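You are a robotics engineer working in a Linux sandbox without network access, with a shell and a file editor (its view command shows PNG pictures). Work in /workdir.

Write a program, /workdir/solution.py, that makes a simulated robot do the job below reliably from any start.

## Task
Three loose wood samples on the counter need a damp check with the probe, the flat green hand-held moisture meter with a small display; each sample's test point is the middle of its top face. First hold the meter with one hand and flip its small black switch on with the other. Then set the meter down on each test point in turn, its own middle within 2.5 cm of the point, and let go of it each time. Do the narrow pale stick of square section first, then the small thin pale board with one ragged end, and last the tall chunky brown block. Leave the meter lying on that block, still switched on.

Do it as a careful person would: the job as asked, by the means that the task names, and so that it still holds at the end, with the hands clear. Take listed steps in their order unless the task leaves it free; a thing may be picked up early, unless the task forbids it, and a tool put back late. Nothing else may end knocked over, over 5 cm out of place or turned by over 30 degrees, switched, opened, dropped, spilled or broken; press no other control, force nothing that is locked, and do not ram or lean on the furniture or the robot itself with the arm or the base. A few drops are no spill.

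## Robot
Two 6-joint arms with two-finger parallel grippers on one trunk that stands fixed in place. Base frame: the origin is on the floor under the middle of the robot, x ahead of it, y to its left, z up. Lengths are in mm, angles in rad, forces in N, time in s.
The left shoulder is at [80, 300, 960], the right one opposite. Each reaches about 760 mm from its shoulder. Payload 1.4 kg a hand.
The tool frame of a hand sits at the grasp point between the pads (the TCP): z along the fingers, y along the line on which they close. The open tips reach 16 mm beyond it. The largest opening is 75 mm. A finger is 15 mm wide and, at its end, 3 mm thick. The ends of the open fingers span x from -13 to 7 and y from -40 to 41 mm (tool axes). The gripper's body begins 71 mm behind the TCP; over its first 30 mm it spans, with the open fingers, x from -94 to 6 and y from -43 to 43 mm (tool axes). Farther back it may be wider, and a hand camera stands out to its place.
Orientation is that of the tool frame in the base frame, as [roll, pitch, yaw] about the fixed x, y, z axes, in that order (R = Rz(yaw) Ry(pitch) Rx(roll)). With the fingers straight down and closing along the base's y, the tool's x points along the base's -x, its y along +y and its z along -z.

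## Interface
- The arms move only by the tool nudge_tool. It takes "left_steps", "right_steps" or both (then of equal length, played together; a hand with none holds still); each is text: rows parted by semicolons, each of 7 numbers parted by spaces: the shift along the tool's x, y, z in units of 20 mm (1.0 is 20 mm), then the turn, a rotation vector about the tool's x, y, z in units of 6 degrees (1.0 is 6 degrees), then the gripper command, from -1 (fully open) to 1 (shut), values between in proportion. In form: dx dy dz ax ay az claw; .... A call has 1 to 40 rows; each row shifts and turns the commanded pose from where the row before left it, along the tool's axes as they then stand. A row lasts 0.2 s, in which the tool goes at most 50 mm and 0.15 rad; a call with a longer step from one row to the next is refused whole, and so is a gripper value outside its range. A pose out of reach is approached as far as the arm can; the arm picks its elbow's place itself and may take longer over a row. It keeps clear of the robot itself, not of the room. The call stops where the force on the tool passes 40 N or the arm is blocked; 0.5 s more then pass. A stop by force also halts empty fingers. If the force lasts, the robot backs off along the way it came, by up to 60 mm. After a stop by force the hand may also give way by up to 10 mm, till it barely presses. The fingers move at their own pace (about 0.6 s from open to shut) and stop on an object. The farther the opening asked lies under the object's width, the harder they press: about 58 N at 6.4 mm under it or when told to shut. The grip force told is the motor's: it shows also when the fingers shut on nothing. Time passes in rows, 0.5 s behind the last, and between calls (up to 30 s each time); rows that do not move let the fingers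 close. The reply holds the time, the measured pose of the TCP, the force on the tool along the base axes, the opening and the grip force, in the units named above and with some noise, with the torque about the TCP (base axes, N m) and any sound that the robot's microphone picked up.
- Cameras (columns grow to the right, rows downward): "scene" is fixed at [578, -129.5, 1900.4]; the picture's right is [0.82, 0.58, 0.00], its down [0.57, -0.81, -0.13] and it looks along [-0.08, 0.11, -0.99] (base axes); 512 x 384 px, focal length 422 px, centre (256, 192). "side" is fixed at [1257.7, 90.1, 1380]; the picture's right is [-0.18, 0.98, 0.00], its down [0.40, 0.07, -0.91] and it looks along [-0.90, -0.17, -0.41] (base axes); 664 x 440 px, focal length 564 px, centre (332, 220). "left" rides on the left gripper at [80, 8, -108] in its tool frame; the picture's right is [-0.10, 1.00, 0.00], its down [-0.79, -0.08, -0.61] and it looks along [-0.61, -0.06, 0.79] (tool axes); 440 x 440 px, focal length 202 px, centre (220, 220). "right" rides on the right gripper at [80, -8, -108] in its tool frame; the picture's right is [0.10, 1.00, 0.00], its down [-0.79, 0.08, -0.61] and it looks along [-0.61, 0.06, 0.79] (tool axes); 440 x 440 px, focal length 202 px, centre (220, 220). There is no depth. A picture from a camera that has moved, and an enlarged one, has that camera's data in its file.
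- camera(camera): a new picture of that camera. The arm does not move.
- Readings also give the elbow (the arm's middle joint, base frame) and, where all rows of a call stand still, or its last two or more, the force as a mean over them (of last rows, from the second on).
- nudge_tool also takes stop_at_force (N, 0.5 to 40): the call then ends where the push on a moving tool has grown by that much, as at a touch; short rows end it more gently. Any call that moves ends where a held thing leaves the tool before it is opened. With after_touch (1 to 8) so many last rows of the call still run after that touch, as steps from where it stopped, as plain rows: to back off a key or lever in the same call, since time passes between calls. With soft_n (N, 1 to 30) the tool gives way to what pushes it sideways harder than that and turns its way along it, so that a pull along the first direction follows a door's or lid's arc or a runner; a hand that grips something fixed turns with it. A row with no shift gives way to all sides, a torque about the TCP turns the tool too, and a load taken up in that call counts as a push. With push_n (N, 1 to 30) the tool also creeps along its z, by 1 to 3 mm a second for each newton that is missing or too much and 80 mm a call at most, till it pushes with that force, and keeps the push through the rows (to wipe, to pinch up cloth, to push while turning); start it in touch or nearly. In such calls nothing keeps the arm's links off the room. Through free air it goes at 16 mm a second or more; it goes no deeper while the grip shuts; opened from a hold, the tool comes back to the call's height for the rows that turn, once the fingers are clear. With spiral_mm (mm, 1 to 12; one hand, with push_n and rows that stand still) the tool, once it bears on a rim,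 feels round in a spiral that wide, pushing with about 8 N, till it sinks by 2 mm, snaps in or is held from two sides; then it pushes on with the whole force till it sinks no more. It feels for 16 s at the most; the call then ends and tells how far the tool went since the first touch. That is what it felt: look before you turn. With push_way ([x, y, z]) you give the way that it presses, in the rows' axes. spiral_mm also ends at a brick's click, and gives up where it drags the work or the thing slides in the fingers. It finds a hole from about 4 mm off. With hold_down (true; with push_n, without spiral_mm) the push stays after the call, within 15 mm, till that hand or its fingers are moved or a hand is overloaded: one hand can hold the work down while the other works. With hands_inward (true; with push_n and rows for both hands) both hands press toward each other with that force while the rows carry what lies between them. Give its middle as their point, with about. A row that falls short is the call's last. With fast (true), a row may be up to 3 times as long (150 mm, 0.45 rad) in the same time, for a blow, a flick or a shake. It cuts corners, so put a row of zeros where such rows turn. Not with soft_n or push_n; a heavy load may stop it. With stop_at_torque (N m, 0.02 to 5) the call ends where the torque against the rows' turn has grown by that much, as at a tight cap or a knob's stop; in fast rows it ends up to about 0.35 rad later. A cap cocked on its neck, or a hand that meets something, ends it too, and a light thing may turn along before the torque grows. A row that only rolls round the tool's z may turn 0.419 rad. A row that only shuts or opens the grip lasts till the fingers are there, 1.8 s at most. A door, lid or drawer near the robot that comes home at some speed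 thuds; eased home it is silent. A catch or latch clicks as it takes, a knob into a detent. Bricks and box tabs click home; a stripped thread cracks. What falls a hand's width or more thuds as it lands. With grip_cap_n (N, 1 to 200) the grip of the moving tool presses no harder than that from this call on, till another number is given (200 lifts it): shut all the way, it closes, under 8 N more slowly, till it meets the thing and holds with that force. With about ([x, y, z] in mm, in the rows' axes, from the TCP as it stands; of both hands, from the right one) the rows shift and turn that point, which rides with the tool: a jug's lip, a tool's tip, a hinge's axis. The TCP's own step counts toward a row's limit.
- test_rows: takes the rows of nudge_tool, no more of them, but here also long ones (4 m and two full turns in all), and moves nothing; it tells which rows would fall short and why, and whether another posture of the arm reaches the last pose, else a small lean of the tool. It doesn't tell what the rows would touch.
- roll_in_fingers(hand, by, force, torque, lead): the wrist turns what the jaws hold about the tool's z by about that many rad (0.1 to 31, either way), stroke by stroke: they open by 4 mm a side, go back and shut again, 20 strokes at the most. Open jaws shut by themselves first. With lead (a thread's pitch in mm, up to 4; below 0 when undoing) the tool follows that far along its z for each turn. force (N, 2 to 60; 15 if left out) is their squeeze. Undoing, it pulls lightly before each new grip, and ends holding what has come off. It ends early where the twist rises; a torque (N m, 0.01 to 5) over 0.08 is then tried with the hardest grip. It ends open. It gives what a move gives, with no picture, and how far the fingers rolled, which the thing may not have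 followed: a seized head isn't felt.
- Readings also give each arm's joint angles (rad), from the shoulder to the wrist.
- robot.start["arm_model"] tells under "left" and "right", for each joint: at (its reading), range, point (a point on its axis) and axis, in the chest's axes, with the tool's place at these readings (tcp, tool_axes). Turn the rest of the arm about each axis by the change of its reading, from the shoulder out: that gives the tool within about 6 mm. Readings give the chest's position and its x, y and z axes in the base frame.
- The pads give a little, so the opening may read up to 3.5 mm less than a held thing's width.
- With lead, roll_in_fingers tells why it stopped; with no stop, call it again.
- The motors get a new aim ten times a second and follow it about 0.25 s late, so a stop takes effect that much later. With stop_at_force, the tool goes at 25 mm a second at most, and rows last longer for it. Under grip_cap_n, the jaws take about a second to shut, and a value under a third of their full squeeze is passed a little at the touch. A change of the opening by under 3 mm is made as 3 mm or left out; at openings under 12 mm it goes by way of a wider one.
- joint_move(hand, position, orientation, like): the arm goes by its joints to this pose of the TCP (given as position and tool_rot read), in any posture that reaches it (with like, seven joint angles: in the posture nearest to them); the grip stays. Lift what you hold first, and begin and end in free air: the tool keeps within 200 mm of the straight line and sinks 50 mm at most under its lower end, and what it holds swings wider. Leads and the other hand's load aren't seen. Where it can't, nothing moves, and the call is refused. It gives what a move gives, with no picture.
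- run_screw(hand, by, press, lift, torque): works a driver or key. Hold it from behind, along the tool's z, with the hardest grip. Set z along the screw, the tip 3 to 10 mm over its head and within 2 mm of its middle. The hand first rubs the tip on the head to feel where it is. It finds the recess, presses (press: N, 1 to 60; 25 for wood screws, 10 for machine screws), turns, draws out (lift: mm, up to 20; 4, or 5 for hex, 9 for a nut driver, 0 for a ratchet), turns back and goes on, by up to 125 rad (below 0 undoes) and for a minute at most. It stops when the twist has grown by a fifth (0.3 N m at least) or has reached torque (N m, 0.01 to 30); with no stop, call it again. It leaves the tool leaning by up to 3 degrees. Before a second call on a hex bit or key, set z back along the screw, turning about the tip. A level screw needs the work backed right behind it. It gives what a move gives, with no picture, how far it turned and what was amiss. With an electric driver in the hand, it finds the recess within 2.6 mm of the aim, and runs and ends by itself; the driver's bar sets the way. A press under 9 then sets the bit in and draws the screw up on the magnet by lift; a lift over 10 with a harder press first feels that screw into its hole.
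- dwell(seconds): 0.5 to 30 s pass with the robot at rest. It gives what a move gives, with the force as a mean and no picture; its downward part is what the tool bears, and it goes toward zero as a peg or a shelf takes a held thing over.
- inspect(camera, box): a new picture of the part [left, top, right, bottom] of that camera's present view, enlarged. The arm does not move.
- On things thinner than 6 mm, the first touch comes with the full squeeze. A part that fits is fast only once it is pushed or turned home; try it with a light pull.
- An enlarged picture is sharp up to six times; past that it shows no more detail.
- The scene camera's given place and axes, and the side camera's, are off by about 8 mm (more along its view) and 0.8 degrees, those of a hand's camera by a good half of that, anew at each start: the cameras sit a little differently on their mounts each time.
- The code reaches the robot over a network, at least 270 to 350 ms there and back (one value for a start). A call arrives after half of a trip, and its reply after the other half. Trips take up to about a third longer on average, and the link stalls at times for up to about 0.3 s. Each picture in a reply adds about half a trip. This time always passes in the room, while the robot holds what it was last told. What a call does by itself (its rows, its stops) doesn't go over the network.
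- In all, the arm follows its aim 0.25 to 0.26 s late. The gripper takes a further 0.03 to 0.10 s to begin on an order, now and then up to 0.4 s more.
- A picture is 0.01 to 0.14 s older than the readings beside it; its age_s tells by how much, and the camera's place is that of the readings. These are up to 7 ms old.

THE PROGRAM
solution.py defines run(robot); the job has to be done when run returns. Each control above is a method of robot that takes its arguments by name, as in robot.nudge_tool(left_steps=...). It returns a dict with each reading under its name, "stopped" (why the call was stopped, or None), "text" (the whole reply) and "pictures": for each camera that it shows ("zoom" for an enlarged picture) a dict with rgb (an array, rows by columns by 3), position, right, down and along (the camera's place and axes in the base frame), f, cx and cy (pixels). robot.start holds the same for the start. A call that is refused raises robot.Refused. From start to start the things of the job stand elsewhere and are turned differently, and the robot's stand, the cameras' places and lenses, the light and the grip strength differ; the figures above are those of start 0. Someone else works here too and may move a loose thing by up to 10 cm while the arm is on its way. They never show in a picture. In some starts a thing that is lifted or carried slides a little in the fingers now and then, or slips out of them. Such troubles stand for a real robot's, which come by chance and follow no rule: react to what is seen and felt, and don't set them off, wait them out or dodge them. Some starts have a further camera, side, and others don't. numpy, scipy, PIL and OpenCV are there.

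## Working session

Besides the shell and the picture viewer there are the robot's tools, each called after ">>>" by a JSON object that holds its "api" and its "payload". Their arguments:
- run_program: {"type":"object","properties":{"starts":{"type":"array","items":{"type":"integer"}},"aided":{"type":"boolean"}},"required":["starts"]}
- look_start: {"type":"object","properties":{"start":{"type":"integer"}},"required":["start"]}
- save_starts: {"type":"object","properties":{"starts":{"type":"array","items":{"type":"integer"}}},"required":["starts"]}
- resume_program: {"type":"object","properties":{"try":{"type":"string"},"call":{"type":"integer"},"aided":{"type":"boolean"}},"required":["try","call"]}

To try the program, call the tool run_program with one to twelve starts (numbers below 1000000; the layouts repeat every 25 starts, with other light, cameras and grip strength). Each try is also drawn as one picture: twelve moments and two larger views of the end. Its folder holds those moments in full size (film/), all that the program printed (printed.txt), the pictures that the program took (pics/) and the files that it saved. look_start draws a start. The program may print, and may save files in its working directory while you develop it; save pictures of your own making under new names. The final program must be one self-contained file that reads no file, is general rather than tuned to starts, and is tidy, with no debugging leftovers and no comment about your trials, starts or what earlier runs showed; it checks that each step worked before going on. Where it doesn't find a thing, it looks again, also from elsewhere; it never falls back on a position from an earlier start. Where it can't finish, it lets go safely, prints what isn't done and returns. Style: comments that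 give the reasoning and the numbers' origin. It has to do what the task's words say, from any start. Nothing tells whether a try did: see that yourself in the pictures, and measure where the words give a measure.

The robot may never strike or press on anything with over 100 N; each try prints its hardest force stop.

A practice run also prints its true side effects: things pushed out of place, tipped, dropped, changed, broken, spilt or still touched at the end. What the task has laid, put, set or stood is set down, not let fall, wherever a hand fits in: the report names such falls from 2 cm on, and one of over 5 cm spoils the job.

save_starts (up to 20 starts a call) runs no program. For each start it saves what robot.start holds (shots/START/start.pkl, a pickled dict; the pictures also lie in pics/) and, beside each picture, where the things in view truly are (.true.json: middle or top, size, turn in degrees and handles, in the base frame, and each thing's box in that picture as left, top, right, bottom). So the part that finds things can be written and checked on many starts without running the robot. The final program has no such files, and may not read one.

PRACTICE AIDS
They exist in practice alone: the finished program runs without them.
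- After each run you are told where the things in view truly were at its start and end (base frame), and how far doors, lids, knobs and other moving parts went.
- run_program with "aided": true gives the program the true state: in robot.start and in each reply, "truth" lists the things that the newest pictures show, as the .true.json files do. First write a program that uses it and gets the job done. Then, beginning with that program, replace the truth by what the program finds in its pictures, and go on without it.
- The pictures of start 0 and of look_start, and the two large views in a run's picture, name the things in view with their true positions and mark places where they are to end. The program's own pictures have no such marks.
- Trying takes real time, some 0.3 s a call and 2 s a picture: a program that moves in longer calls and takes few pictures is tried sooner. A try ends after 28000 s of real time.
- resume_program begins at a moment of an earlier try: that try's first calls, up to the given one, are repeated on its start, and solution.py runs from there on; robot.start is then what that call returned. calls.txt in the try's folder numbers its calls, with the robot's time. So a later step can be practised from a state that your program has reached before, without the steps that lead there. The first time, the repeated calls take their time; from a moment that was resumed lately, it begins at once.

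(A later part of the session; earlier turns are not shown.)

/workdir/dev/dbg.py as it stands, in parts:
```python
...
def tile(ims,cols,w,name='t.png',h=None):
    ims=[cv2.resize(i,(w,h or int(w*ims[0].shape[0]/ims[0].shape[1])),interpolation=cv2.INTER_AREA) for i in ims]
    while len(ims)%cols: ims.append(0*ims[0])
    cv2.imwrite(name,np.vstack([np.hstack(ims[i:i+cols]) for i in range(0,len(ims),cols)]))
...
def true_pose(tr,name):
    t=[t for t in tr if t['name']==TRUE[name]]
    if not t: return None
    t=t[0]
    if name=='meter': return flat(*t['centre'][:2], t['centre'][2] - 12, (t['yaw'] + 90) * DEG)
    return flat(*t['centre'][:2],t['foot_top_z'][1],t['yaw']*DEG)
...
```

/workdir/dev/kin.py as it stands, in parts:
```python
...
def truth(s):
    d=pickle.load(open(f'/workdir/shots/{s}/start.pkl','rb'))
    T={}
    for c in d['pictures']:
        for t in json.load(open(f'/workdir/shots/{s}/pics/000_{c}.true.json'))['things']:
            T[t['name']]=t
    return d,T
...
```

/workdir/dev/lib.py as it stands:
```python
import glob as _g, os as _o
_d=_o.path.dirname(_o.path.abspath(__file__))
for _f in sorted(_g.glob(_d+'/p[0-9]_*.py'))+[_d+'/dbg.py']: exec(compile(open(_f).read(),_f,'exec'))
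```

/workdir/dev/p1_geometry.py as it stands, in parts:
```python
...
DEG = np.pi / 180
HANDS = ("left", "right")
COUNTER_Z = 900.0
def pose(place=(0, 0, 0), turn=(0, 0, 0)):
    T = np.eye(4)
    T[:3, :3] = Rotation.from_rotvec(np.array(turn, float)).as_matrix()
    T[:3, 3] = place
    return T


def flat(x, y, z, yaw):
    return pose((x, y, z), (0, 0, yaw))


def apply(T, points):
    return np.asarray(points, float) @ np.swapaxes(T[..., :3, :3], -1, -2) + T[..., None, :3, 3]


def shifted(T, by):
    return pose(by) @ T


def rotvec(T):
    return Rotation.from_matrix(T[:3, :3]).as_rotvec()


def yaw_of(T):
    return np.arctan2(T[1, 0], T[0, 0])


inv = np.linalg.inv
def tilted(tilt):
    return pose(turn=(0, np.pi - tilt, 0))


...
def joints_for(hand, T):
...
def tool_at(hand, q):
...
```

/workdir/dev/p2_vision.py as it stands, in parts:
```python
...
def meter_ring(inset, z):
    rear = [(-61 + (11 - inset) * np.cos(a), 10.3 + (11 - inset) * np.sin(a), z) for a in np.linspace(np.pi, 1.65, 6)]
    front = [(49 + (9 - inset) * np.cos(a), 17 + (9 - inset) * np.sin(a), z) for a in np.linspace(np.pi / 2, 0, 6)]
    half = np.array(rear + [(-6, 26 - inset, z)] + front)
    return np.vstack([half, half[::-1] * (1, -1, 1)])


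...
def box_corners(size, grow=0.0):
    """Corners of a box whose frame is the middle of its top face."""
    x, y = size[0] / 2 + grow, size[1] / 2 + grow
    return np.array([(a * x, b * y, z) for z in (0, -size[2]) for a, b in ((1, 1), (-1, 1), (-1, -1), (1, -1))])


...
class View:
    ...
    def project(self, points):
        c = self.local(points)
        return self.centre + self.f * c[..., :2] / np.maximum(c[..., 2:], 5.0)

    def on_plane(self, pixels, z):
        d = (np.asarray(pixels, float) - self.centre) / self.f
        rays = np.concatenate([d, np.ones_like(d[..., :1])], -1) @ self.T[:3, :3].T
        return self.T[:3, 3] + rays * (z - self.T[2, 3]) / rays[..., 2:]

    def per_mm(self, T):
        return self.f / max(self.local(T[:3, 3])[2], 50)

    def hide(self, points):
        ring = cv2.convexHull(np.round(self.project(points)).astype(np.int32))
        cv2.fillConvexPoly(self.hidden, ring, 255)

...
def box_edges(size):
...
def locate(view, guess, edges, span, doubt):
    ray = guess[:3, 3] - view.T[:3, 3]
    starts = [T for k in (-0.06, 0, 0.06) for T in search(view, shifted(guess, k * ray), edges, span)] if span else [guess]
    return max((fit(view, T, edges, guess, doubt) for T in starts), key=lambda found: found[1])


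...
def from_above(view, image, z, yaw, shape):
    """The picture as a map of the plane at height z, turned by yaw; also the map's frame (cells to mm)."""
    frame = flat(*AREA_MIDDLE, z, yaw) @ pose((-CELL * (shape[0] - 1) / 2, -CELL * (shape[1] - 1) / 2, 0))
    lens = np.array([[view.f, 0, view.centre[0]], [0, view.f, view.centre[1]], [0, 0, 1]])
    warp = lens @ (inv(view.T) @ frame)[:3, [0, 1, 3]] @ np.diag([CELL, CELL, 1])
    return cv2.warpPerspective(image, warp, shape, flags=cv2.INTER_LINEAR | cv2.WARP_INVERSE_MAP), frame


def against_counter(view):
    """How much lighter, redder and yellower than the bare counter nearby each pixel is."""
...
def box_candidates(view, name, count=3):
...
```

View /workdir/dev/t.png

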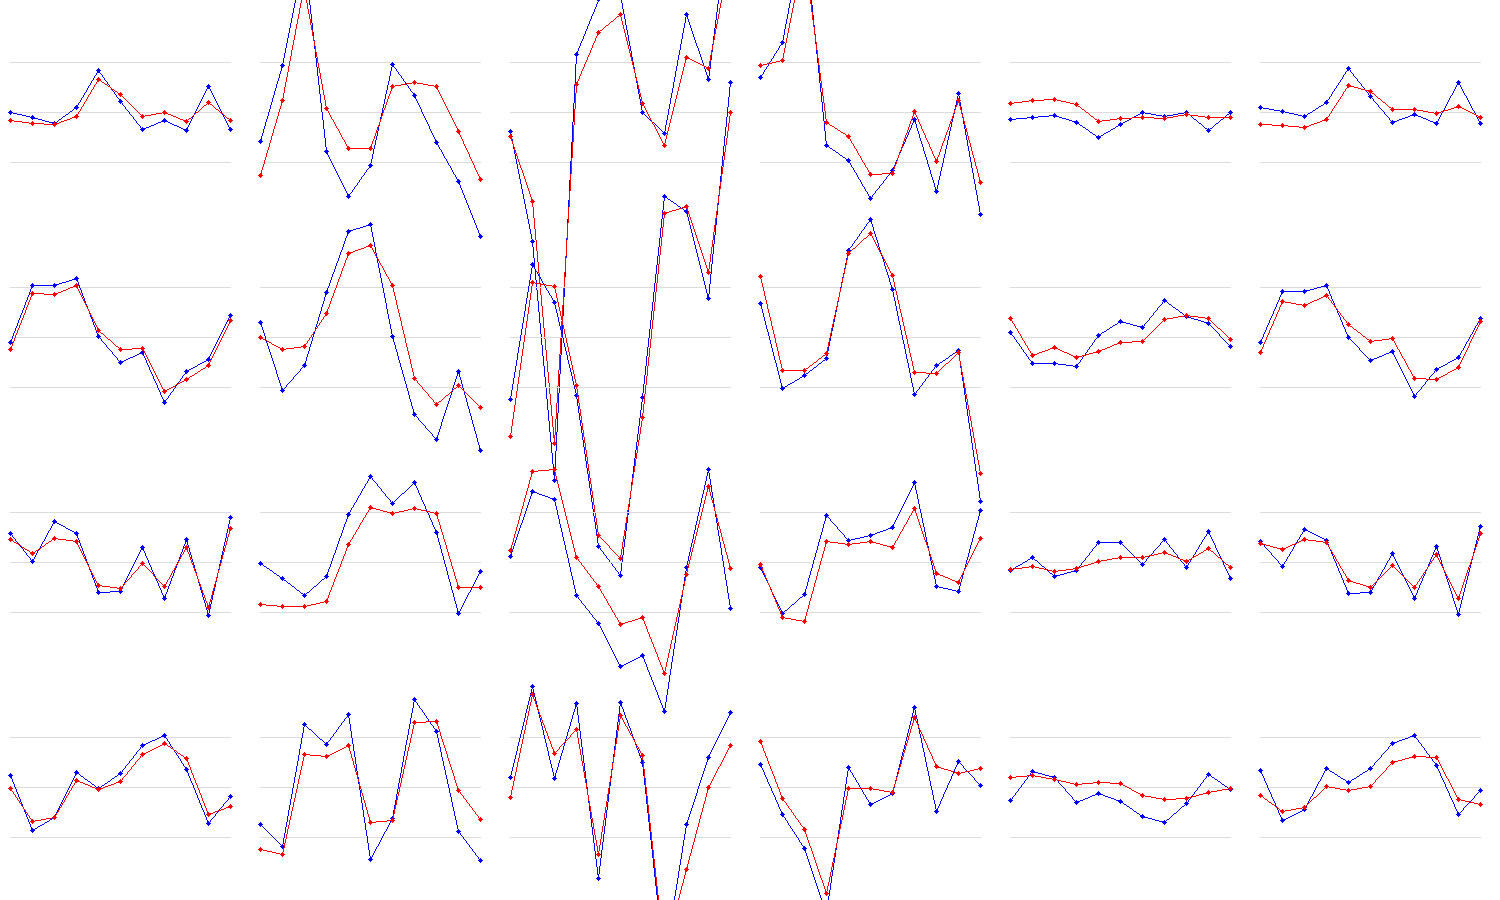

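```bash
cd /workdir/dev
cat > p3_hand.py <<'E'


# ---------------------------------------------------------------- the hands
class Trouble(Exception):
    """A step did not work out; the job looks at the counter afresh and goes on."""


def finger_points(width, side):
    levels = ((16, -6, 3.5), (0, -20, 5.5), (-20, -33, 8), (-45, -62, 14), (-71, -94, 22))
    return np.array([(x, side * (width / 2 + y), z) for z, back, thick in levels for x in (6, back) for y in (0, thick)])


def block_points(xs, ys, zs):
    return np.array([(x, y, z) for x in xs for y in ys for z in zs], float)


def body_points(side):
    return np.vstack([block_points((6, -44, -94), (-45, 0, 45), (-71, -101)), block_points((0, -90), (-45, 45), (-170, -240)),
                      block_points((73, 99), (8 * side - 12, 8 * side + 12), (-103, -129)), [(45, 8 * side, -115)]])


class Link:
    def __init__(self, robot):
        self.robot, self.reading = robot, dict(robot.start)
        self.lenses = dict(robot.start["pictures"])

    def call(self, control, **arguments):
        reply = getattr(self.robot, control)(**arguments)
        self.reading.update(reply)
        return reply

    def look(self, camera, T=None, points=None, margin=0):
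        if points is None:
            return View(self.call("camera", camera=camera)["pictures"][camera], T)
        whole = View(self.lenses[camera], T)
        size = np.array(whole.rgb.shape[1::-1])
        px = whole.project(points)
        pad = margin * whole.per_mm(pose(np.mean(points, 0)))
        low, high = np.clip(px.min(0) - pad, 0, size), np.clip(px.max(0) + pad, 0, size)
        half = size / 2 * np.clip(((high - low) / size).max(), 1 / 6, 1)
        middle = np.clip((low + high) / 2, half, size - half)
        box = [int(v) for v in (*middle - half, *middle + half)]
        return View(self.call("inspect", camera=camera, box=box)["pictures"]["zoom"], whole.T)


LAG = np.array([0.003, 0.012, 0.007, 0.006, 0.0045, 0.004])


class Hand:
    def __init__(self, link, name):
        self.link, self.name, self.side = link, name, 1 if name == "left" else -1
        self.aim, self.went, self.claw = self.read(), np.zeros(6), -1.0
        self.skew, self.shift = np.eye(4), np.zeros(3)
        self.mount = inv(self.aim) @ View(link.lenses[name]).T
        self.held = None

    def read(self):
        T = pose(self.link.reading[self.name + "_position"])
        T[:3, :3] = Rotation.from_euler("xyz", self.link.reading[self.name + "_tool_rot"]).as_matrix()
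        return T

    @property
    def width(self):
        return self.link.reading[self.name + "_gripper_width"]

    @property
    def tool(self):
        return shifted(self.read() @ self.skew, self.shift)

    def as_read(self, T):
        return shifted(T, -self.shift) @ inv(self.skew)

    def joints(self, T):
        return joints_for(self.name, self.as_read(np.asarray(T)))[0]

    def slack(self, T):
        return slack(self.name, self.as_read(np.asarray(T)))

    def points(self, width=None):
        width = self.width if width is None else width
        return np.vstack([finger_points(width, 1), finger_points(width, -1), body_points(self.side)])

    def command(self, aims):
        before, lag = self.joints(self.tool), joints_for(self.name, self.aim)[0] - self.joints(self.tool)
        for k in range(0, len(aims), 40):
            part = aims[k:k + 40]
            rows = [inv(a) @ b for a, b in zip([self.aim] + part, part)]
            text = ";".join(" ".join("%.4f" % v for v in (*r[:3, 3] / 20, *rotvec(r) / (6 * DEG), self.claw)) for r in rows)
            reply = self.link.call("nudge_tool", **{self.name + "_steps": text})
            short = any(key.startswith(self.name + " hand out of reach") for key in reply)
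            self.aim = self.read() if short or reply["stopped"] else part[-1]
            if reply["stopped"]:
                self.went[:] = 0
                raise Trouble("the %s hand was stopped: %s" % (self.name, reply["stopped"]))
        moved = self.joints(self.tool) - before
        taken_up = (joints_for(self.name, self.aim)[0] - self.joints(self.tool) - lag) / LAG
        return moved, taken_up

    def follow(self, joint_path):
        now = self.joints(self.tool)
        sag = joints_for(self.name, self.aim)[0] - now - self.went * LAG
        went, aims = self.went, []
        for q, step in zip(joint_path, np.diff(np.vstack([now, joint_path]), axis=0)):
            went = went + np.minimum(np.abs(step) / 0.004, 1) * (np.sign(step) - went)
            aims.append(tool_at(self.name, q + sag + went * LAG))
        moved, taken_up = self.command(aims)
        self.went = np.where(np.abs(moved) > 0.004, went if len(aims) > 2 else np.sign(moved), np.clip(self.went + taken_up, -0.8, 0.8))

    def line(self, start, goal, step):
        change = inv(start) @ goal
        n = int(np.ceil(max(np.linalg.norm(change[:3, 3]) / step, np.linalg.norm(rotvec(change)) / (0.004 * step), 0.5)))
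        return [start @ pose(change[:3, 3] * s, rotvec(change) * s) for s in np.arange(1, n + 1) / n]

    def arc(self, start, goal, step):
        a, b = self.joints(start), self.joints(goal)
        n = max(len(self.line(start, goal, step)), int(np.abs(b - a).max() / (0.005 * step)) + 1)
        return [shifted(tool_at(self.name, a + (b - a) * s) @ self.skew, self.shift) for s in np.arange(1, n + 1) / n]

    def move(self, goal, step=12):
        if self.slack(goal) < 0.5:
            raise Trouble("the %s hand cannot reach that far" % self.name)
        self.follow(self.joints(self.line(self.tool, goal, step)))

    def settle(self, goal, within=1.5, step=12, tries=5):
        for _ in range(tries):
            left = inv(self.tool) @ goal
            if np.linalg.norm(left[:3, 3]) < within and np.linalg.norm(rotvec(left)) < 1 * DEG:
                break
            self.move(goal, step)

    def jaws(self, width):
        self.claw = 1 - 2 * width / 75
        self.command([self.aim] * 2)

    def cover(self, view):
        for part in (finger_points(self.width, 1), finger_points(self.width, -1)):
            view.hide(apply(self.tool, part))

    def look(self, points, margin):
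        view = self.link.look(self.name, self.tool @ self.mount, points, margin)
        view.T = self.tool @ self.mount
        return view

    def calibrate(self):
        view = self.look(apply(self.tool, [(0, -40, 16), (0, 40, 16)]), 20)
        view.T = self.mount
        fingers, agree = locate(view, np.eye(4), finger_edges, 14, (6, 6, 6, 0.008, 0.008, 0.008))
        if agree > 0.6:
            self.mount = inv(fingers) @ self.mount
        return agree > 0.6

    def take_bearing(self, known, seen):
        """A thing that lies at `known` showed at `seen`: put the difference down to the hand."""
        skew = self.skew @ inv(self.tool) @ known @ inv(seen) @ self.tool
        in_hand = inv(self.tool) @ seen
        if np.linalg.norm(rotvec(skew)) < 9 * DEG:
            self.skew = pose(turn=rotvec(skew))
        self.shift = self.shift + (known - self.tool @ in_hand)[:3, 3]
        return self.tool @ in_hand
E
cat > p4_plan.py <<'E'


# ---------------------------------------------------------------- what stands on the counter
METER_POINTS = block_points((-72, -36, 0, 36, 72), (-26, 26), (0,))
METER_HULL = np.vstack([SHELL, meter_ring(-1, 7), meter_ring(3, 0), block_points((-50, -33), (-5, 5), (36,)),
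                        block_points((73,), (-10, 10), (8, 16))])
MIDDLE_X = -4.0
CLUTTER_Z = COUNTER_Z + 40
MAP_SHAPE = (300, 560)


def box_gap(points, T, size):
    local = apply(inv(T), points.reshape(-1, 3)) + (0, 0, size[2] / 2)
    return np.linalg.norm(np.maximum(np.abs(local) - np.array(size) / 2, 0), axis=1).reshape(points.shape[:-1])


def at_level(view, T, z):
    """Slide a pose along the camera's line of sight to the height at which the thing must lie."""
    return flat(*view.on_plane(view.project(T[:3, 3]), z), yaw_of(T))


class Counter:
    def __init__(self, link):
        self.link = link
        self.samples, self.meter, self.under = {}, None, None

    def zoom(self, T, radius):
        return self.link.look("scene", None, [T[:3, 3]], radius)

    def fit_sample(self, name, guess, meter=None):
        view = self.zoom(guess, 105)
        if meter is not None:
            view.hide(apply(meter, METER_HULL * 1.04))
        T, agree = locate(view, guess, box_edges(SIZE[name]), 10, (8, 8, 12, 0.01, 0.01, 0.06))
        return at_level(view, T, guess[2, 3]) if agree > 0.5 else None

    def find_sample(self, name, whole):
        known = self.samples.get(name)
        T = None if known is None else self.fit_sample(name, known, self.meter)
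        if T is None and name == self.under:
            return True
        if T is None:
            fits = (self.fit_sample(name, guess) for _, guess in box_candidates(whole, name))
            T = next((T for T in fits if T is not None), None)
        if T is not None:
            self.samples[name] = T
        return T is not None

    def find_meter(self, whole):
        green, frame = from_above(whole, whole.green, COUNTER_Z + 45, 0, MAP_SHAPE)
        patch = largest_patch(green > 0.045)
        if patch is None or len(patch) * CELL ** 2 < 1500:
            raise Trouble("the meter is not in sight")
        (column, row), sides, angle = cv2.minAreaRect(patch)
        middle = frame @ flat(CELL * column, CELL * row, -20, (angle + 90 * (sides[0] < sides[1])) * DEG)
        view = self.zoom(middle, 105)
        T, agree = max((locate(view, middle @ flat(0, 0, 0, turn) @ pose((7, 0, 0)), meter_edges, 12, (10, 10, 40, 0.05, 0.05, 0.1))
                        for turn in (0, np.pi)), key=lambda found: found[1])
        if agree < 0.5:
            raise Trouble("the meter does not lie face up in plain sight")
        self.meter_view, self.meter_seen = view, T
        top = T @ pose((0, 0, 22))
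        self.meter, self.under = shifted(at_level(view, top, COUNTER_Z + 22), (0, 0, -22)), None
        for name, sample_pose in self.samples.items():
            there = shifted(at_level(view, top, sample_pose[2, 3] + 22), (0, 0, -22))
            if box_gap(apply(there, [(MIDDLE_X, 0, 0)]), sample_pose, SIZE[name])[0] < 3:
                self.meter, self.under = there, name

    def map_free_room(self, whole):
        light, red, yellow = cv2.split(against_counter(whole))
        wood = ((np.abs(red) < 0.09) & (yellow > -0.1) & (light > -0.6)).astype(np.uint8)
        white = (light > 0) & (wood == 0) & (np.abs(red) < 0.2)
        paint = white & (cv2.morphologyEx(white.astype(np.uint8), cv2.MORPH_OPEN, np.ones((15, 15))) == 0)
        whole.hide(apply(self.meter, METER_HULL * 1.1))
        for name, T in self.samples.items():
            whole.hide(apply(T, box_corners(SIZE[name], 10)))
        top = np.zeros(MAP_SHAPE[::-1], np.uint8)
        bare, self.frame = from_above(whole, wood, COUNTER_Z, 0, MAP_SHAPE)
        cv2.fillConvexPoly(top, cv2.convexHull(largest_patch(bare)), 1)
        things = from_above(whole, ((wood == 0) & ~paint & (whole.hidden == 0)).astype(np.uint8), COUNTER_Z + 10, 0, MAP_SHAPE)[0]
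        things = cv2.morphologyEx(things & cv2.erode(top, np.ones((15, 15))), cv2.MORPH_OPEN, np.ones((4, 4)))
        self.from_edge = CELL * cv2.distanceTransform(top, cv2.DIST_L2, 5)
        self.from_clutter = CELL * np.minimum(cv2.distanceTransform(1 - things, cv2.DIST_L2, 5), 200)

    def survey(self):
        whole = self.link.look("scene")
        self.find_meter(whole)
        for name in SIZE:
            if not self.find_sample(name, whole):
                raise Trouble("the %s is not in sight" % name)
        self.map_free_room(whole)

    def lookup(self, chart, points):
        cells = np.round((points[..., :2] - self.frame[:2, 3]) / CELL).astype(int)
        return chart[np.clip(cells[..., 1], 0, chart.shape[0] - 1), np.clip(cells[..., 0], 0, chart.shape[1] - 1)]

    def gaps(self, points, but=None):
        gap = np.hypot(self.lookup(self.from_clutter, points), np.maximum(points[..., 2] - CLUTTER_Z, 0)) + 3
        for name, T in self.samples.items():
            if name != but:
                gap = np.minimum(gap, box_gap(points, T, SIZE[name]))
        return gap.min(-1)

    def room(self, points):
        return np.minimum(self.gaps(points), points[..., 2].min(-1) - COUNTER_Z)


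def largest_patch(mask):
    mask = cv2.morphologyEx(mask.astype(np.uint8), cv2.MORPH_OPEN, np.ones((3, 3)))
    count, labels, stats, _ = cv2.connectedComponentsWithStats(mask)
    return cv2.findNonZero((labels == 1 + stats[1:, 4].argmax()).astype(np.uint8)) if count > 1 else None


# ---------------------------------------------------------------- planning
def grip_pose(x, tilt):
    return pose((x, 0, 3 + 16 * np.cos(tilt) + 5.7 * np.sin(tilt))) @ tilted(tilt)


GRIP_X, GRIP_TILT = (a.ravel() for a in np.meshgrid([20, 5, -10, -25, -42], np.arange(10, 66, 5) * DEG))
GRIPS = np.array([grip_pose(x, tilt) for x, tilt in zip(GRIP_X, GRIP_TILT)])
GRIP_COST = 3 * (np.minimum(GRIP_X + 5, 0) / 40) ** 2 + 0.3 * (GRIP_TILT - 25 * DEG) ** 2
FLIP_COST = np.where((GRIP_X > 0) & (GRIP_TILT < 36 * DEG), 0.4 * (GRIP_X < 10) + 1.2 * (GRIP_TILT > 31 * DEG) + 0.3 * (GRIP_TILT > 26 * DEG), np.inf)
HOVER = 35.0
STOPOVER = 2.0


def pinch(room, plenty, least):
    """Cost of a margin: nothing where there is plenty, 4 at the least that will do, rising steeply below."""
    return 4 * (np.maximum(plenty - room, 0) / (plenty - least)) ** 3


def handling_cost(counter, hand, rests, support, grips):
    """Cost of standing the meter at each of `rests`, or lifting it from there, with each of `grips`."""
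    tools = rests[:, None] @ grips
    reach = np.minimum(hand.slack(tools), hand.slack(shifted(tools, (0, 0, HOVER))))
    cost = np.full(reach.shape, np.inf)
    ok = reach > 3
    points = hand.points(75)
    tips = points[:, 2] > -30
    cost[ok] = (pinch(reach[ok], 35, 6) + pinch(counter.gaps(apply(tools[ok], points[tips]), support), 25, 3)
                + pinch(counter.room(apply(tools[ok], points[~tips])), 32, 10))
    return cost


def rests_on(counter, name):
    top = counter.samples[name]
    rests = np.array([flat(*top[:3, 3], yaw) @ pose((-MIDDLE_X, 0, 0)) for yaw in np.arange(-90, 91, 6) * DEG])
    return rests, pinch(counter.gaps(apply(rests, METER_POINTS), name), 25, 6)


def free_spots(counter):
    spots = np.array([flat(x, y, COUNTER_Z, yaw * DEG) for x in range(390, 640, 25) for y in range(-330, 391, 30)
                      for yaw in range(-60, 61, 20)])
    points = apply(spots, METER_POINTS)
    edge = np.minimum(counter.lookup(counter.from_edge, points).min(1) + 50, counter.lookup(counter.from_edge, spots[:, :3, 3]))
    cost = pinch(counter.gaps(points), 40, 18) + pinch(edge, 95, 60)
    return spots[cost < 4], cost[cost < 4]


class Route:
    """Costs of getting the meter to the next step, directly or by way of stops on the bare counter."""

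    def __init__(self, counter, hands, step):
        self.counter, self.step = counter, step
        self.spots, self.spot_cost = free_spots(counter)
        self.at_spots = {h: handling_cost(counter, h, self.spots, None, GRIPS) for h in hands}
        if step in SIZE:
            self.rests, self.rest_cost = rests_on(counter, step)
        direct = {h: self.finish(h, GRIPS).min(0) if step in SIZE else FLIP_COST for h in hands}
        self.to_go = direct
        for _ in range(3):
            onward = np.min([(self.at_spots[h] + GRIP_COST + self.to_go[h]).min(1, initial=np.inf) for h in hands], 0)
            self.from_spot = STOPOVER + self.spot_cost + onward
            self.to_go = {h: np.minimum(direct[h], (self.at_spots[h] + self.from_spot[:, None]).min(0, initial=np.inf)) for h in hands}

    def finish(self, hand, grips):
        return handling_cost(self.counter, hand, self.rests, self.step, grips) + self.rest_cost[:, None]

    def pick(self, hand, extra=0):
        cost = handling_cost(self.counter, hand, self.counter.meter[None], self.counter.under, GRIPS)[0] + GRIP_COST + self.to_go[hand] + extra
        return cost.min(), cost.argmin()

    def destination(self, hand, direct=True):
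        """Where the meter that this hand holds goes next: its pose there and the sample under it."""
        grip, here = inv(hand.held)[None], hand.tool @ hand.held
        options = [(self.spots, None, handling_cost(self.counter, hand, self.spots, None, grip)[:, 0] + np.minimum(self.from_spot, 1000))]
        if direct and self.step in SIZE:
            options.append((self.rests, self.step, self.finish(hand, grip)[:, 0]))
        cost, rest, support = min(((c + effort(here, T), T, support) for rests, support, costs in options
                                   for T, c in zip(rests, costs) if c < np.inf), key=lambda o: o[0], default=(None,) * 3)
        if rest is None:
            raise Trouble("there is no place within reach to set the meter down")
        return rest, support


def effort(a, b):
    return np.linalg.norm((a - b)[:2, 3]) / 1000 + 0.2 * (yaw_of(inv(a) @ b)) ** 2
E
cat > t_plan.py <<'E'
from lib import *
from kin import truth
class FakeLink:
    def __init__(s,d): s.reading=d; s.lenses=d['pictures']
ims=[]
for s in range(25):
    d,T=truth(s); tr=list(T.values()); link=FakeLink(d); C=Counter(link); hands=[Hand(link,h) for h in HANDS]
    C.samples={n:true_pose(tr,n) for n in SIZE}; C.meter=true_pose(tr,'meter')
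    v=View(d['pictures']['scene'])
    # stand-in for the camera's offset
    w=v.on_plane(cv2.minAreaRect(largest_patch(v.green>0.045))[0],922)-apply(C.meter,[(-7,0,22)])[0]; v.T=shifted(v.T,-w)
    C.map_free_room(v); out=[]; t0=time.time(); steps=['switch','stick','board','block']; hand=None
    im=from_above(v,v.rgb[:,:,::-1].copy(),900,0,MAP_SHAPE)[0]; im[C.from_clutter==0]=(255,0,255); im[(C.from_edge>0)&(C.from_edge<4)]=(0,0,255)
    for it in range(10):
        if not steps: break
        R=Route(C,hands,steps[0])
        if it==0:
            for p in R.spots[:,:2,3]: cv2.circle(im,tuple(((p-C.frame[:2,3])/CELL).astype(int).tolist()),2,(255,0,0),-1)
        (c,g),hand=min(((R.pick(h),h) for h in hands),key=lambda o:o[0][0])
        txt=f'{hand.name[0]}({GRIP_X[g]},{GRIP_TILT[g]/DEG:.0f}) {c:.1f}'
        hand.held=inv(GRIPS[g]); hand.read=lambda P=C.meter@GRIPS[g]: P
        if steps[0]=='switch' and FLIP_COST[g]<=R.to_go[hand][g]: steps.pop(0); txt+=' flip'; R=Route(C,hands,steps[0])
        rest,sup=R.destination(hand); C.meter,C.under=rest,sup
        txt+=f'>{sup or rest[:2,3].astype(int)}{yaw_of(rest)/DEG:.0f}'
        if sup: steps.pop(0)
        out.append(txt)
    print(s,len(R.spots),' | '.join(out)); ims.append(im)
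print(time.time()-t0); tile(ims[:24],8,200)
E
python3 t_plan.py
```

```text
0 73 l(-25,40) 7.4>[590 270]0 | l(5,30) 0.8 flip>[590 270]0 | l(-25,45) 2.6>stick-12 | l(-25,50) 0.9>board-30 | l(-42,45) 14.5>[590  90]20 | r(-42,45) 5.3>block18
1 122 l(20,30) 0.4 flip>[590 240]0 | l(-42,50) 12.8>stick0 | l(-42,55) 5.4>board-12 | r(5,50) 0.1>block-12
2 218 l(5,35) 1.9 flip>stick0 | l(20,45) 0.0>board-24 | r(5,40) 0.0>block-24
3 187 l(20,45) 3.7>[515  60]-20 | l(20,30) 0.4 flip>stick-18 | l(-25,40) 0.8>board-30 | r(-25,40) 0.8>block-30
4 58 l(-10,45) 14.7>[615 270]-40 | l(5,35) 5.8 flip>stick-42 | l(-25,50) 0.9>board-42 | r(5,45) 0.0>block-18
5 355 l(20,30) 0.3 flip>[540 210]0 | l(20,40) 0.0>stick0 | l(5,40) 0.0>board-12 | r(5,35) 0.0>block-12
6 368 l(20,25) 0.0 flip>stick6 | l(20,25) 0.0>board0 | r(20,45) 0.0>block12
7 111 l(20,25) 0.0 flip>[465 150]40 | l(20,40) 2.1>stick-60 | l(20,45) 0.7>board-60 | l(5,40) 2.0>[465 -90]-40 | r(5,35) 0.0>block-30
8 424 l(5,30) 0.7 flip>stick24 | l(5,25) 0.0>board-6 | r(5,45) 0.0>block12
9 286 l(5,35) 2.0 flip>stick30 | l(-25,50) 1.8>board-36 | r(-25,55) 5.4>block-36
10 241 l(20,25) 0.0 flip>stick54 | l(20,30) 0.0>board18 | r(5,25) 0.0>block18
11 209 r(-25,40) 5.3>[540 -30]20 | r(5,35) 1.9 flip>[540 -30]0 | l(-10,45) 0.6>stick0 | l(-25,50) 0.9>board-42 | r(5,45) 0.0>block-30
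12 250 l(5,30) 0.7 flip>stick-30 | l(20,35) 0.0>board-30 | r(20,30) 0.0>block-30Traceback (most recent call last):
  File "/workdir/dev/t_plan.py", line 23, in <module>
    rest,sup=R.destination(hand); C.meter,C.under=rest,sup
             ~~~~~~~~~~~~~^^^^^^
  File "/workdir/dev/p4_plan.py", line 192, in destination
    raise Trouble("there is no place within reach to set the meter down")
lib.Trouble: there is no place within reach to set the meter down
```

View /workdir/dev/t.png

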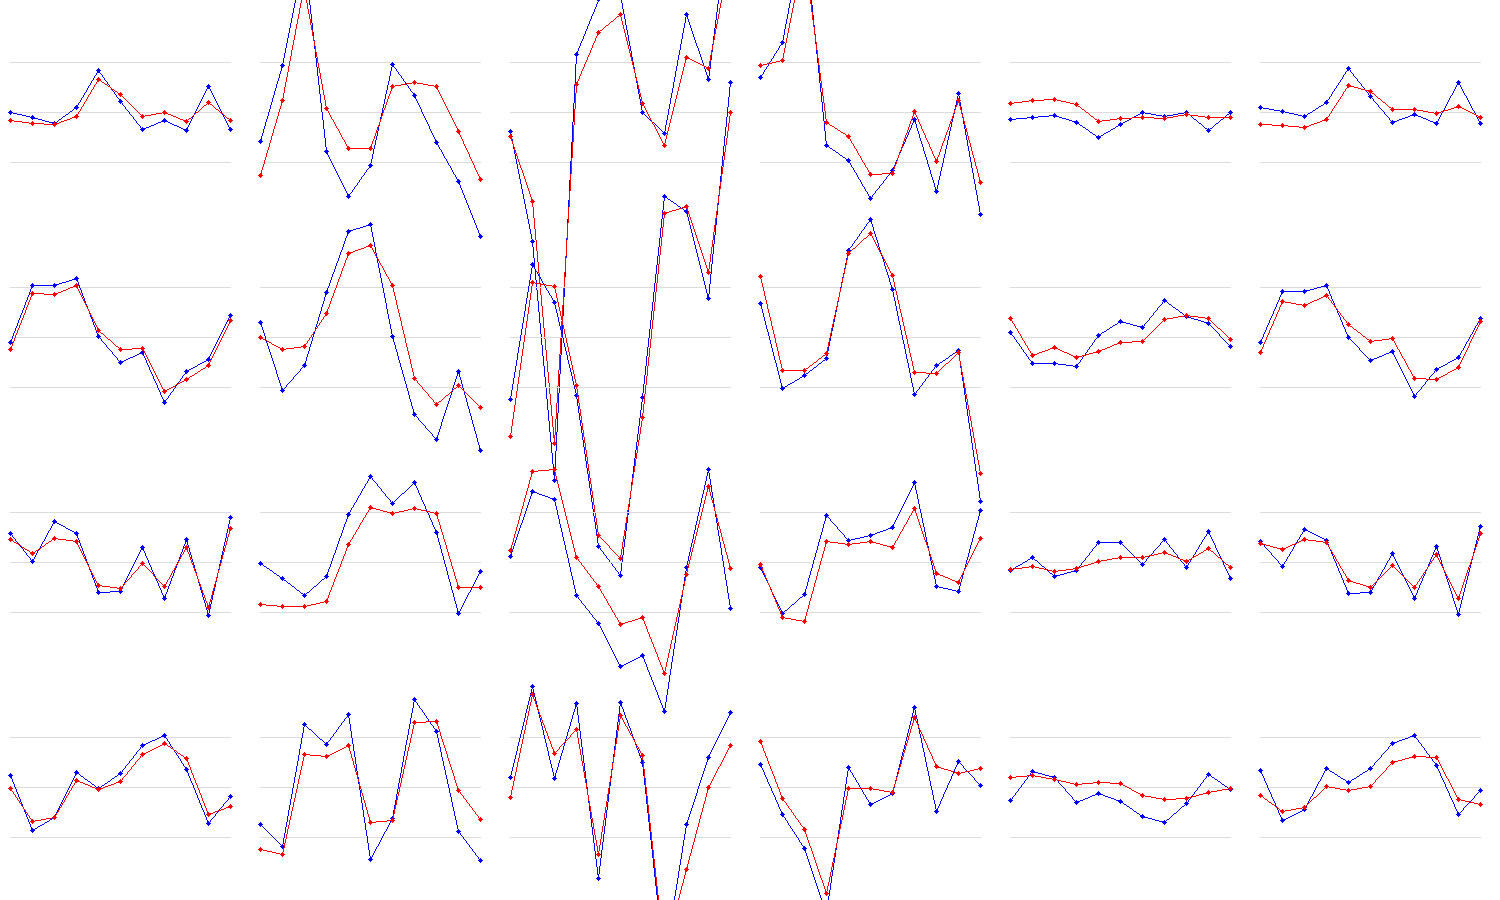

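```bash
cd /workdir/dev; python3 - <<'E'
s=open('p4_plan.py').read()
a=s.index('class Route:'); b=s.index('def effort(')
s=s[:a]+'''class Route:
    """Costs of doing the remaining steps, with stops on the bare counter to change the grip or the hand."""

    def __init__(self, counter, hands, steps):
        self.counter, self.step = counter, steps[0]
        self.spots, spot_cost = free_spots(counter)
        at_spots = {h: handling_cost(counter, h, self.spots, None, GRIPS) for h in hands}
        self.to_go = {h: np.zeros(len(GRIPS)) for h in hands}

        def onward(lift):
            return np.min([(lift[h] + GRIP_COST + self.to_go[h]).min(1, initial=HOPELESS) for h in hands], 0)

        for step in reversed(steps):
            if step in SIZE:
                self.rests, cost = rests_on(counter, step)
                at_rests = {h: handling_cost(counter, h, self.rests, step, GRIPS) for h in hands}
                self.from_rest = cost + (onward(at_rests) if step != steps[-1] else 0)
                direct = {h: (at_rests[h] + self.from_rest[:, None]).min(0) for h in hands}
            else:
                direct = {h: FLIP_COST + self.to_go[h] for h in hands}
            self.direct = self.to_go = direct
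            for _ in range(3):
                self.from_spot = STOPOVER + spot_cost + onward(at_spots)
                self.to_go = {h: np.minimum(direct[h], (at_spots[h] + self.from_spot[:, None]).min(0, initial=np.inf))
                              for h in hands}

    def pick(self, hand):
        lift = handling_cost(self.counter, hand, self.counter.meter[None], self.counter.under, GRIPS)[0]
        cost = lift + GRIP_COST + np.minimum(self.to_go[hand], HOPELESS)
        return cost.min(), cost.argmin()

    def destination(self, hand, direct=True):
        """Where the meter that this hand holds goes next: its pose there and the sample under it."""
        options = [(self.spots, self.from_spot, None)]
        if direct and self.step in SIZE:
            options.append((self.rests, self.from_rest, self.step))
        best = np.inf, None, None
        for rests, onward, support in options:
            costs = handling_cost(self.counter, hand, rests, support, inv(hand.held)[None])[:, 0] + onward
            for cost, T in zip(costs, rests):
                best = min(best, (cost + effort(hand.tool @ hand.held, T), T, support), key=lambda option: option[0])
        if best[1] is None:
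            raise Trouble("there is no place within reach to set the meter down")
        return best[1:]


'''+s[b:]
s=s.replace("STOPOVER = 2.0\n","STOPOVER = 2.0\nHOPELESS = 1000.0\n")
open('p4_plan.py','w').write(s)
s=open('t_plan.py').read()
s=s.replace("Route(C,hands,steps[0])","Route(C,hands,steps)").replace("FLIP_COST[g]<=R.to_go[hand][g]","R.direct[hand][g]<=R.to_go[hand][g]").replace("rest,sup=R.destination(hand); C","try: rest,sup=R.destination(hand)\n        except Trouble: out.append(txt+' STUCK'); break\n        C")
s=s.replace("txt=f'{hand.name[0]}({GRIP_X[g]},{GRIP_TILT[g]/DEG:.0f}) {c:.1f}'","P=C.meter@GRIPS[g]; pts=apply(P,hand.points(75)); tp=hand.points(75)[:,2]>-30; txt=f'{hand.name[0]}({GRIP_X[g]},{GRIP_TILT[g]/DEG:.0f})s{hand.slack(P):.0f},g{C.gaps(pts[tp],C.under):.0f},c{C.room(pts[~tp]):.0f}'+(f' ={c:.1f}' if it==0 else '')")
s=s.replace("txt+=f'>{sup or rest[:2,3].astype(int)}{yaw_of(rest)/DEG:.0f}'","txt+=f'>{(sup or \"-\")[:2]}s{hand.slack(rest@GRIPS[g]):.0f}'")
open('t_plan.py','w').write(s)
E
python3 t_plan.py
```

```text
0 73 l(-25,40)s49,g4,c34 =14.8>-s113 | l(5,30)s43,g31,c45 flip>-s43 | l(-25,45)s132,g39,c21>sts30 | l(-25,50)s51,g104,c42>bos31 | r(-10,50)s34,g138,c27>bls63
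1 122 l(5,30)s56,g118,c56 =21.7 flip>-s40 | l(-42,50)s116,g44,c8>sts18 | l(-42,55)s38,g86,c22>bos47 | r(5,50)s44,g137,c27>bls55
2 218 l(5,35)s46,g85,c47 =2.0 flip>sts88 | l(5,45)s120,g72,c34>bos50 | r(5,35)s54,g52,c53>bls53
3 187 l(20,45)s37,g21,c21 =5.2>-s107 | l(20,30)s43,g20,c28 flip>sts59 | l(-25,40)s109,g118,c50>bos77 | r(-25,40)s51,g22,c37>bls54
4 58 l(-10,45)s25,g59,c21 =15.7>-s65 | l(5,35)s21,g29,c23 flip>sts64 | l(-25,50)s103,g102,c42>bos42 | r(5,45)s56,g50,c40>bls55
5 355 l(5,35)s85,g93,c47 =2.0 flip>sts45 | l(5,40)s66,g145,c50>bos51 | r(5,35)s54,g50,c48>bls65
6 368 l(20,25)s73,g53,c58 =1.6 flip>sts65 | l(20,25)s65,g32,c59>bos49 | r(20,45)s77,g33,c40>bls53
7 111 l(20,25)s76,g24,c31 =4.8 flip>-s51 | l(20,40)s73,g27,c30>sts48 | l(20,45)s55,g13,c47>bos74 | r(5,50)s47,g79,c27>bls120
8 424 l(5,30)s49,g88,c56 =0.7 flip>sts79 | l(5,25)s65,g68,c58>bos49 | r(5,45)s94,g63,c40>bls51
9 286 l(5,35)s43,g70,c41 =4.1 flip>sts77 | l(20,40)s89,g40,c50>-s53 | r(-10,40)s47,g54,c34>bos52 | r(5,45)s59,g62,c40>bls53
10 241 l(20,25)s55,g49,c37 =2.6 flip>sts44 | l(20,30)s54,g31,c57>bos51 | r(5,25)s62,g57,c41>bls56
11 209 l(-10,45)s32,g66,c21 =8.2>-s85 | l(5,35)s30,g55,c42 flip>sts89 | l(-25,50)s109,g48,c46>bos46 | r(5,45)s75,g27,c40>bls56
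12 250 l(5,30)s45,g53,c55 =0.7 flip>sts68 | l(5,35)s81,g41,c53>bos60 | r(5,25)s49,g69,c58>bls50
13 0 l(-10,45)s34,g22,c21 =1001.0 flip STUCK
14 153 l(5,30)s44,g41,c56 =14.4 flip>-s57 | l(-10,40)s113,g61,c34>sts52 | l(-25,50)s108,g65,c44>bos34 | r(-25,50)s39,g16,c21>bls81
15 264 l(5,30)s39,g76,c56 =1.0 flip>sts85 | l(5,45)s89,g232,c46>bos45 | r(20,30)s51,g80,c56>bls53
16 165 l(-10,40)s49,g50,c34 =11.2>-s113 | l(5,25)s44,g57,c49 flip>sts54 | l(-25,50)s104,g15,c43>bos39 | l(-25,50)s39,g75,c27>bls68
numpy/_core/fromnumeric.py:3860: RuntimeWarning: Mean of empty slice.
  return _methods._mean(a, axis=axis, dtype=dtype,
numpy/_core/_methods.py:136: RuntimeWarning: invalid value encountered in divide
  ret = um.true_divide(
Traceback (most recent call last):
  File "/workdir/dev/t_plan.py", line 12, in <module>
    C.map_free_room(v); out=[]; t0=time.time(); steps=['switch','stick','board','block']; hand=None
    ~~~~~~~~~~~~~~~^^^
  File "/workdir/dev/p4_plan.py", line 79, in map_free_room
    cv2.fillConvexPoly(top, cv2.convexHull(largest_patch(bare)), 1)
                            ~~~~~~~~~~~~~~^^^^^^^^^^^^^^^^^^^^^
cv2.error: OpenCV(4.12.0) /io/opencv/modules/imgproc/src/convhull.cpp:143: error: (-215:Assertion failed) total >= 0 && (depth == CV_32F || depth == CV_32S) in function 'convexHull'
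```

View /workdir/dev/t.png

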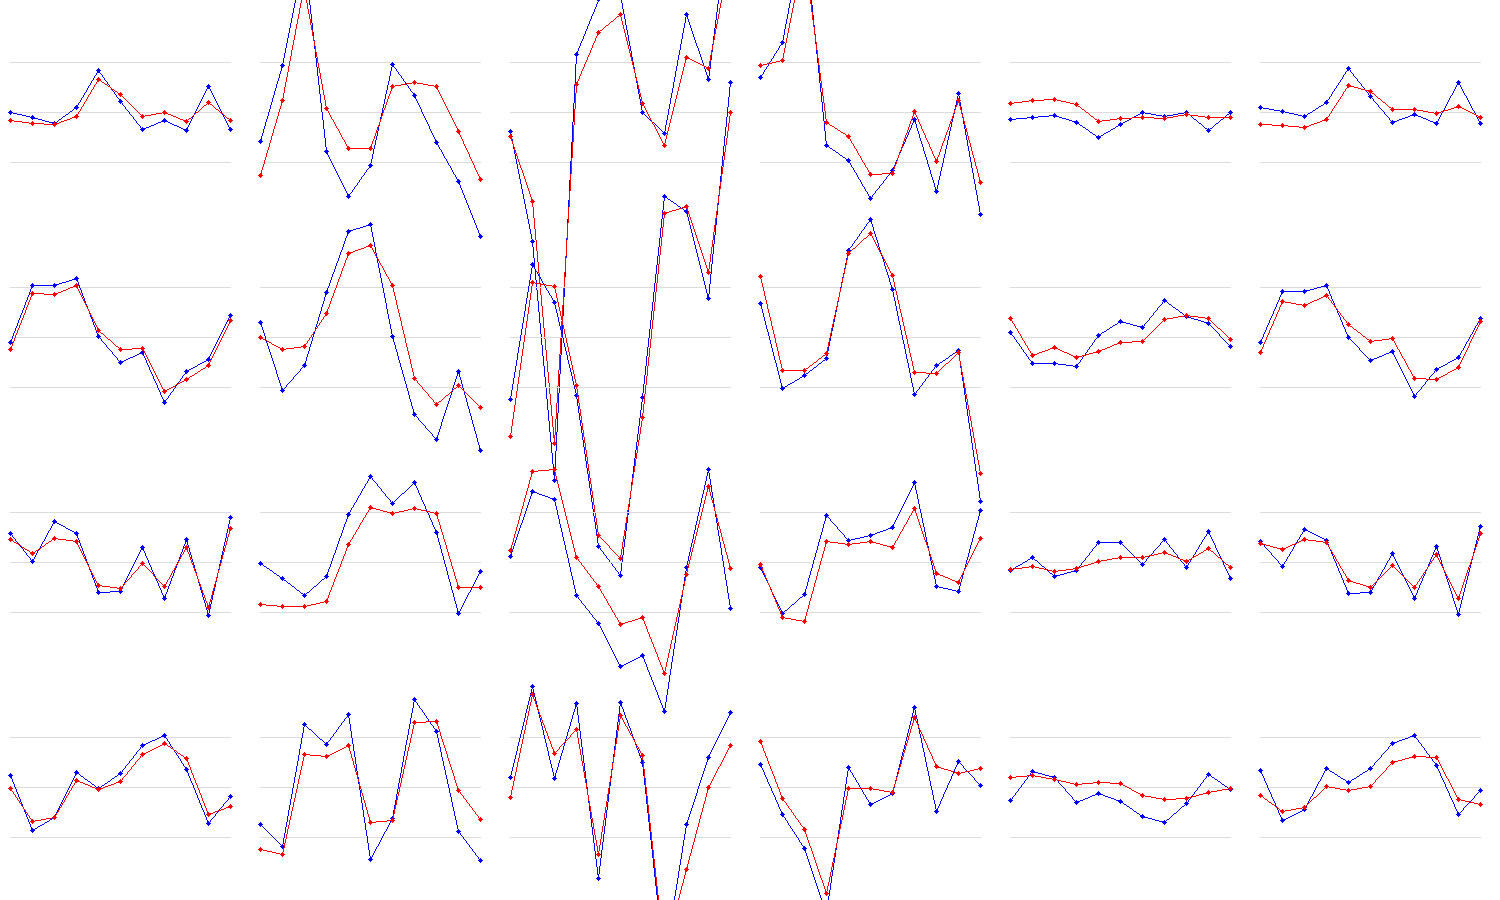

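```bash
cd /workdir/dev; cat > t_green.py <<'E'
from lib import *
from kin import truth
ims=[]
for s in range(25):
    d,T=truth(s); v=View(d['pictures']['scene']); G=true_pose(list(T.values()),'meter')
    g,fr=from_above(v,v.green,922,0,MAP_SHAPE); c=((G[:2,3]-fr[:2,3])/2).astype(int)
    m=np.zeros(g.shape,bool); m[c[1]-35:c[1]+35,c[0]-55:c[0]+55]=1
    e=cv2.erode(g,np.ones((7,7)))
    print(s,'meter %.2f other %.2f'%(e[m].max(),e[~m].max()),end=' | ')
    if s in(13,17): ims+= [v.rgb[:,:,::-1].copy(),cv2.cvtColor(np.clip(v.green*1500,0,255).astype(np.uint8),cv2.COLOR_GRAY2BGR)]
tile(ims,4,400)
E
python3 t_green.py
```

```text
0 meter 0.13 other 0.00 | 1 meter 0.18 other 0.04 | 2 meter 0.15 other 0.06 | 3 meter 0.15 other 0.01 | 4 meter 0.16 other 0.05 | 5 meter 0.17 other 0.05 | 6 meter 0.17 other 0.07 | 7 meter 0.17 other 0.10 | 8 meter 0.10 other 0.01 | 9 meter 0.13 other 0.00 | 10 meter 0.17 other 0.08 | 11 meter 0.13 other 0.00 | 12 meter 0.13 other 0.02 | 13 meter 0.14 other 0.03 | 14 meter 0.12 other 0.00 | 15 meter 0.14 other 0.04 | 16 meter 0.12 other 0.02 | 17 meter 0.17 other 0.07 | 18 meter 0.11 other 0.00 | 19 meter 0.12 other 0.04 | 20 meter 0.16 other 0.03 | 21 meter 0.15 other 0.04 | 22 meter 0.17 other 0.05 | 23 meter 0.15 other 0.09 | 24 meter 0.14 other 0.04 | 
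```

View /workdir/dev/t.png

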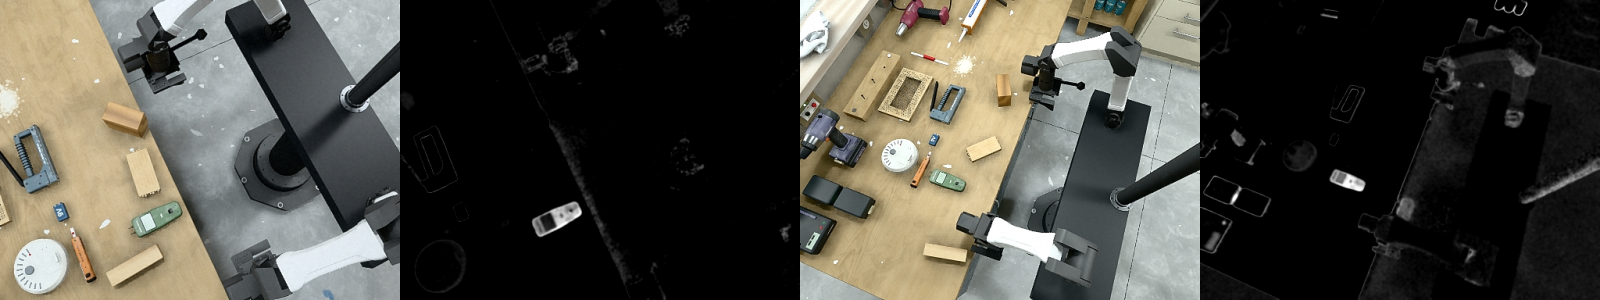

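```bash
cd /workdir/dev; python3 - <<'E'
s=open('p4_plan.py').read()
a=s.index('        green, frame = from_above(whole, whole.green'); b=s.index('        view = self.zoom(middle, 105)')
s=s[:a]+"        middle = greenest(whole)\n"+s[b:]
s=s.replace('''def largest_patch(mask):''','''def greenest(view):
    """Middle and long axis of the greenest patch within reach."""
    green, frame = from_above(view, np.maximum(view.green, 0), COUNTER_Z + 45, 0, MAP_SHAPE)
    _, peak, _, (column, row) = cv2.minMaxLoc(cv2.GaussianBlur(green, (0, 0), 20 / CELL))
    near = cv2.circle(np.zeros(green.shape, np.uint8), (column, row), int(110 / CELL), 1, -1)
    patch = largest_patch(near & (green > 0.6 * peak))
    if peak < 0.04 or patch is None:
        raise Trouble("the meter is not in sight")
    (column, row), sides, angle = cv2.minAreaRect(patch)
    return frame @ flat(CELL * column, CELL * row, -22, (angle + 90 * (sides[0] < sides[1])) * DEG)


def largest_patch(mask):''')
open('p4_plan.py','w').write(s)
s=open('t_plan.py').read()
s=s.replace("w=v.on_plane(cv2.minAreaRect(largest_patch(v.green>0.045))[0],922)-","w=v.on_plane(v.project(greenest(v)[:3,3]+(0,0,22)),922)-").replace("    print(s,len","    if s>12: print(s,len").replace("; ims.append(im)","\n    ims.append(im)")
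open('t_plan.py','w').write(s)
E
python3 t_plan.py
```

```text
13 0 l(-10,45)s34,g22,c21 =1001.0 flip STUCK
14 153 l(5,30)s44,g41,c56 =14.4 flip>-s57 | l(-10,40)s113,g61,c34>sts52 | l(-25,50)s108,g65,c44>bos34 | r(-25,50)s39,g16,c21>bls81
15 266 l(5,30)s39,g76,c56 =1.0 flip>sts85 | l(5,45)s89,g233,c46>bos45 | r(20,30)s51,g80,c56>bls53
16 164 l(-10,40)s49,g50,c34 =11.3>-s113 | l(5,25)s44,g57,c50 flip>sts51 | l(-25,50)s96,g14,c44>bos39 | l(-25,50)s39,g79,c27>bls72
17 214 l(5,30)s39,g71,c56 =1.0 flip>sts76 | l(5,40)s102,g38,c50>bos69 | r(5,45)s55,g147,c40>bls104
18 244 l(20,35)s103,g41,c46 =1.8 flip>sts41 | l(5,35)s54,g102,c51>bos71 | r(5,45)s87,g197,c40>bls60
19 123 l(5,35)s40,g22,c34 =2.1 flip>sts75 | l(5,40)s96,g111,c50>bos46 | r(5,45)s58,g84,c40>bls53
20 187 l(5,30)s35,g19,c21 =4.1 flip>-s43 | l(-10,40)s97,g25,c34>sts51 | l(-10,45)s71,g96,c29>bos46 | r(5,40)s59,g135,c50>bls84
21 256 l(5,35)s57,g39,c45 =2.0 flip>sts50 | l(5,45)s92,g74,c46>bos46 | r(20,45)s53,g112,c40>bls86
22 61 l(5,35)s24,g18,c32 =14.8 flip>-s41 | l(5,40)s62,g33,c24>sts41 | l(-10,45)s75,g136,c47>-s44 | r(-42,45)s32,g84,c21>bos42 | r(-25,50)s47,g62,c27>bls47
23 80 l(5,35)s72,g22,c22 =2.5 flip>sts48 | l(5,45)s91,g71,c39>bos58 | r(5,40)s47,g74,c50>bls89
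24 150 l(20,25)s51,g40,c48 =0.0 flip>sts70 | l(5,30)s85,g90,c56>bos63 | r(5,35)s50,g27,c37>bls57
0.7077808380126953
```

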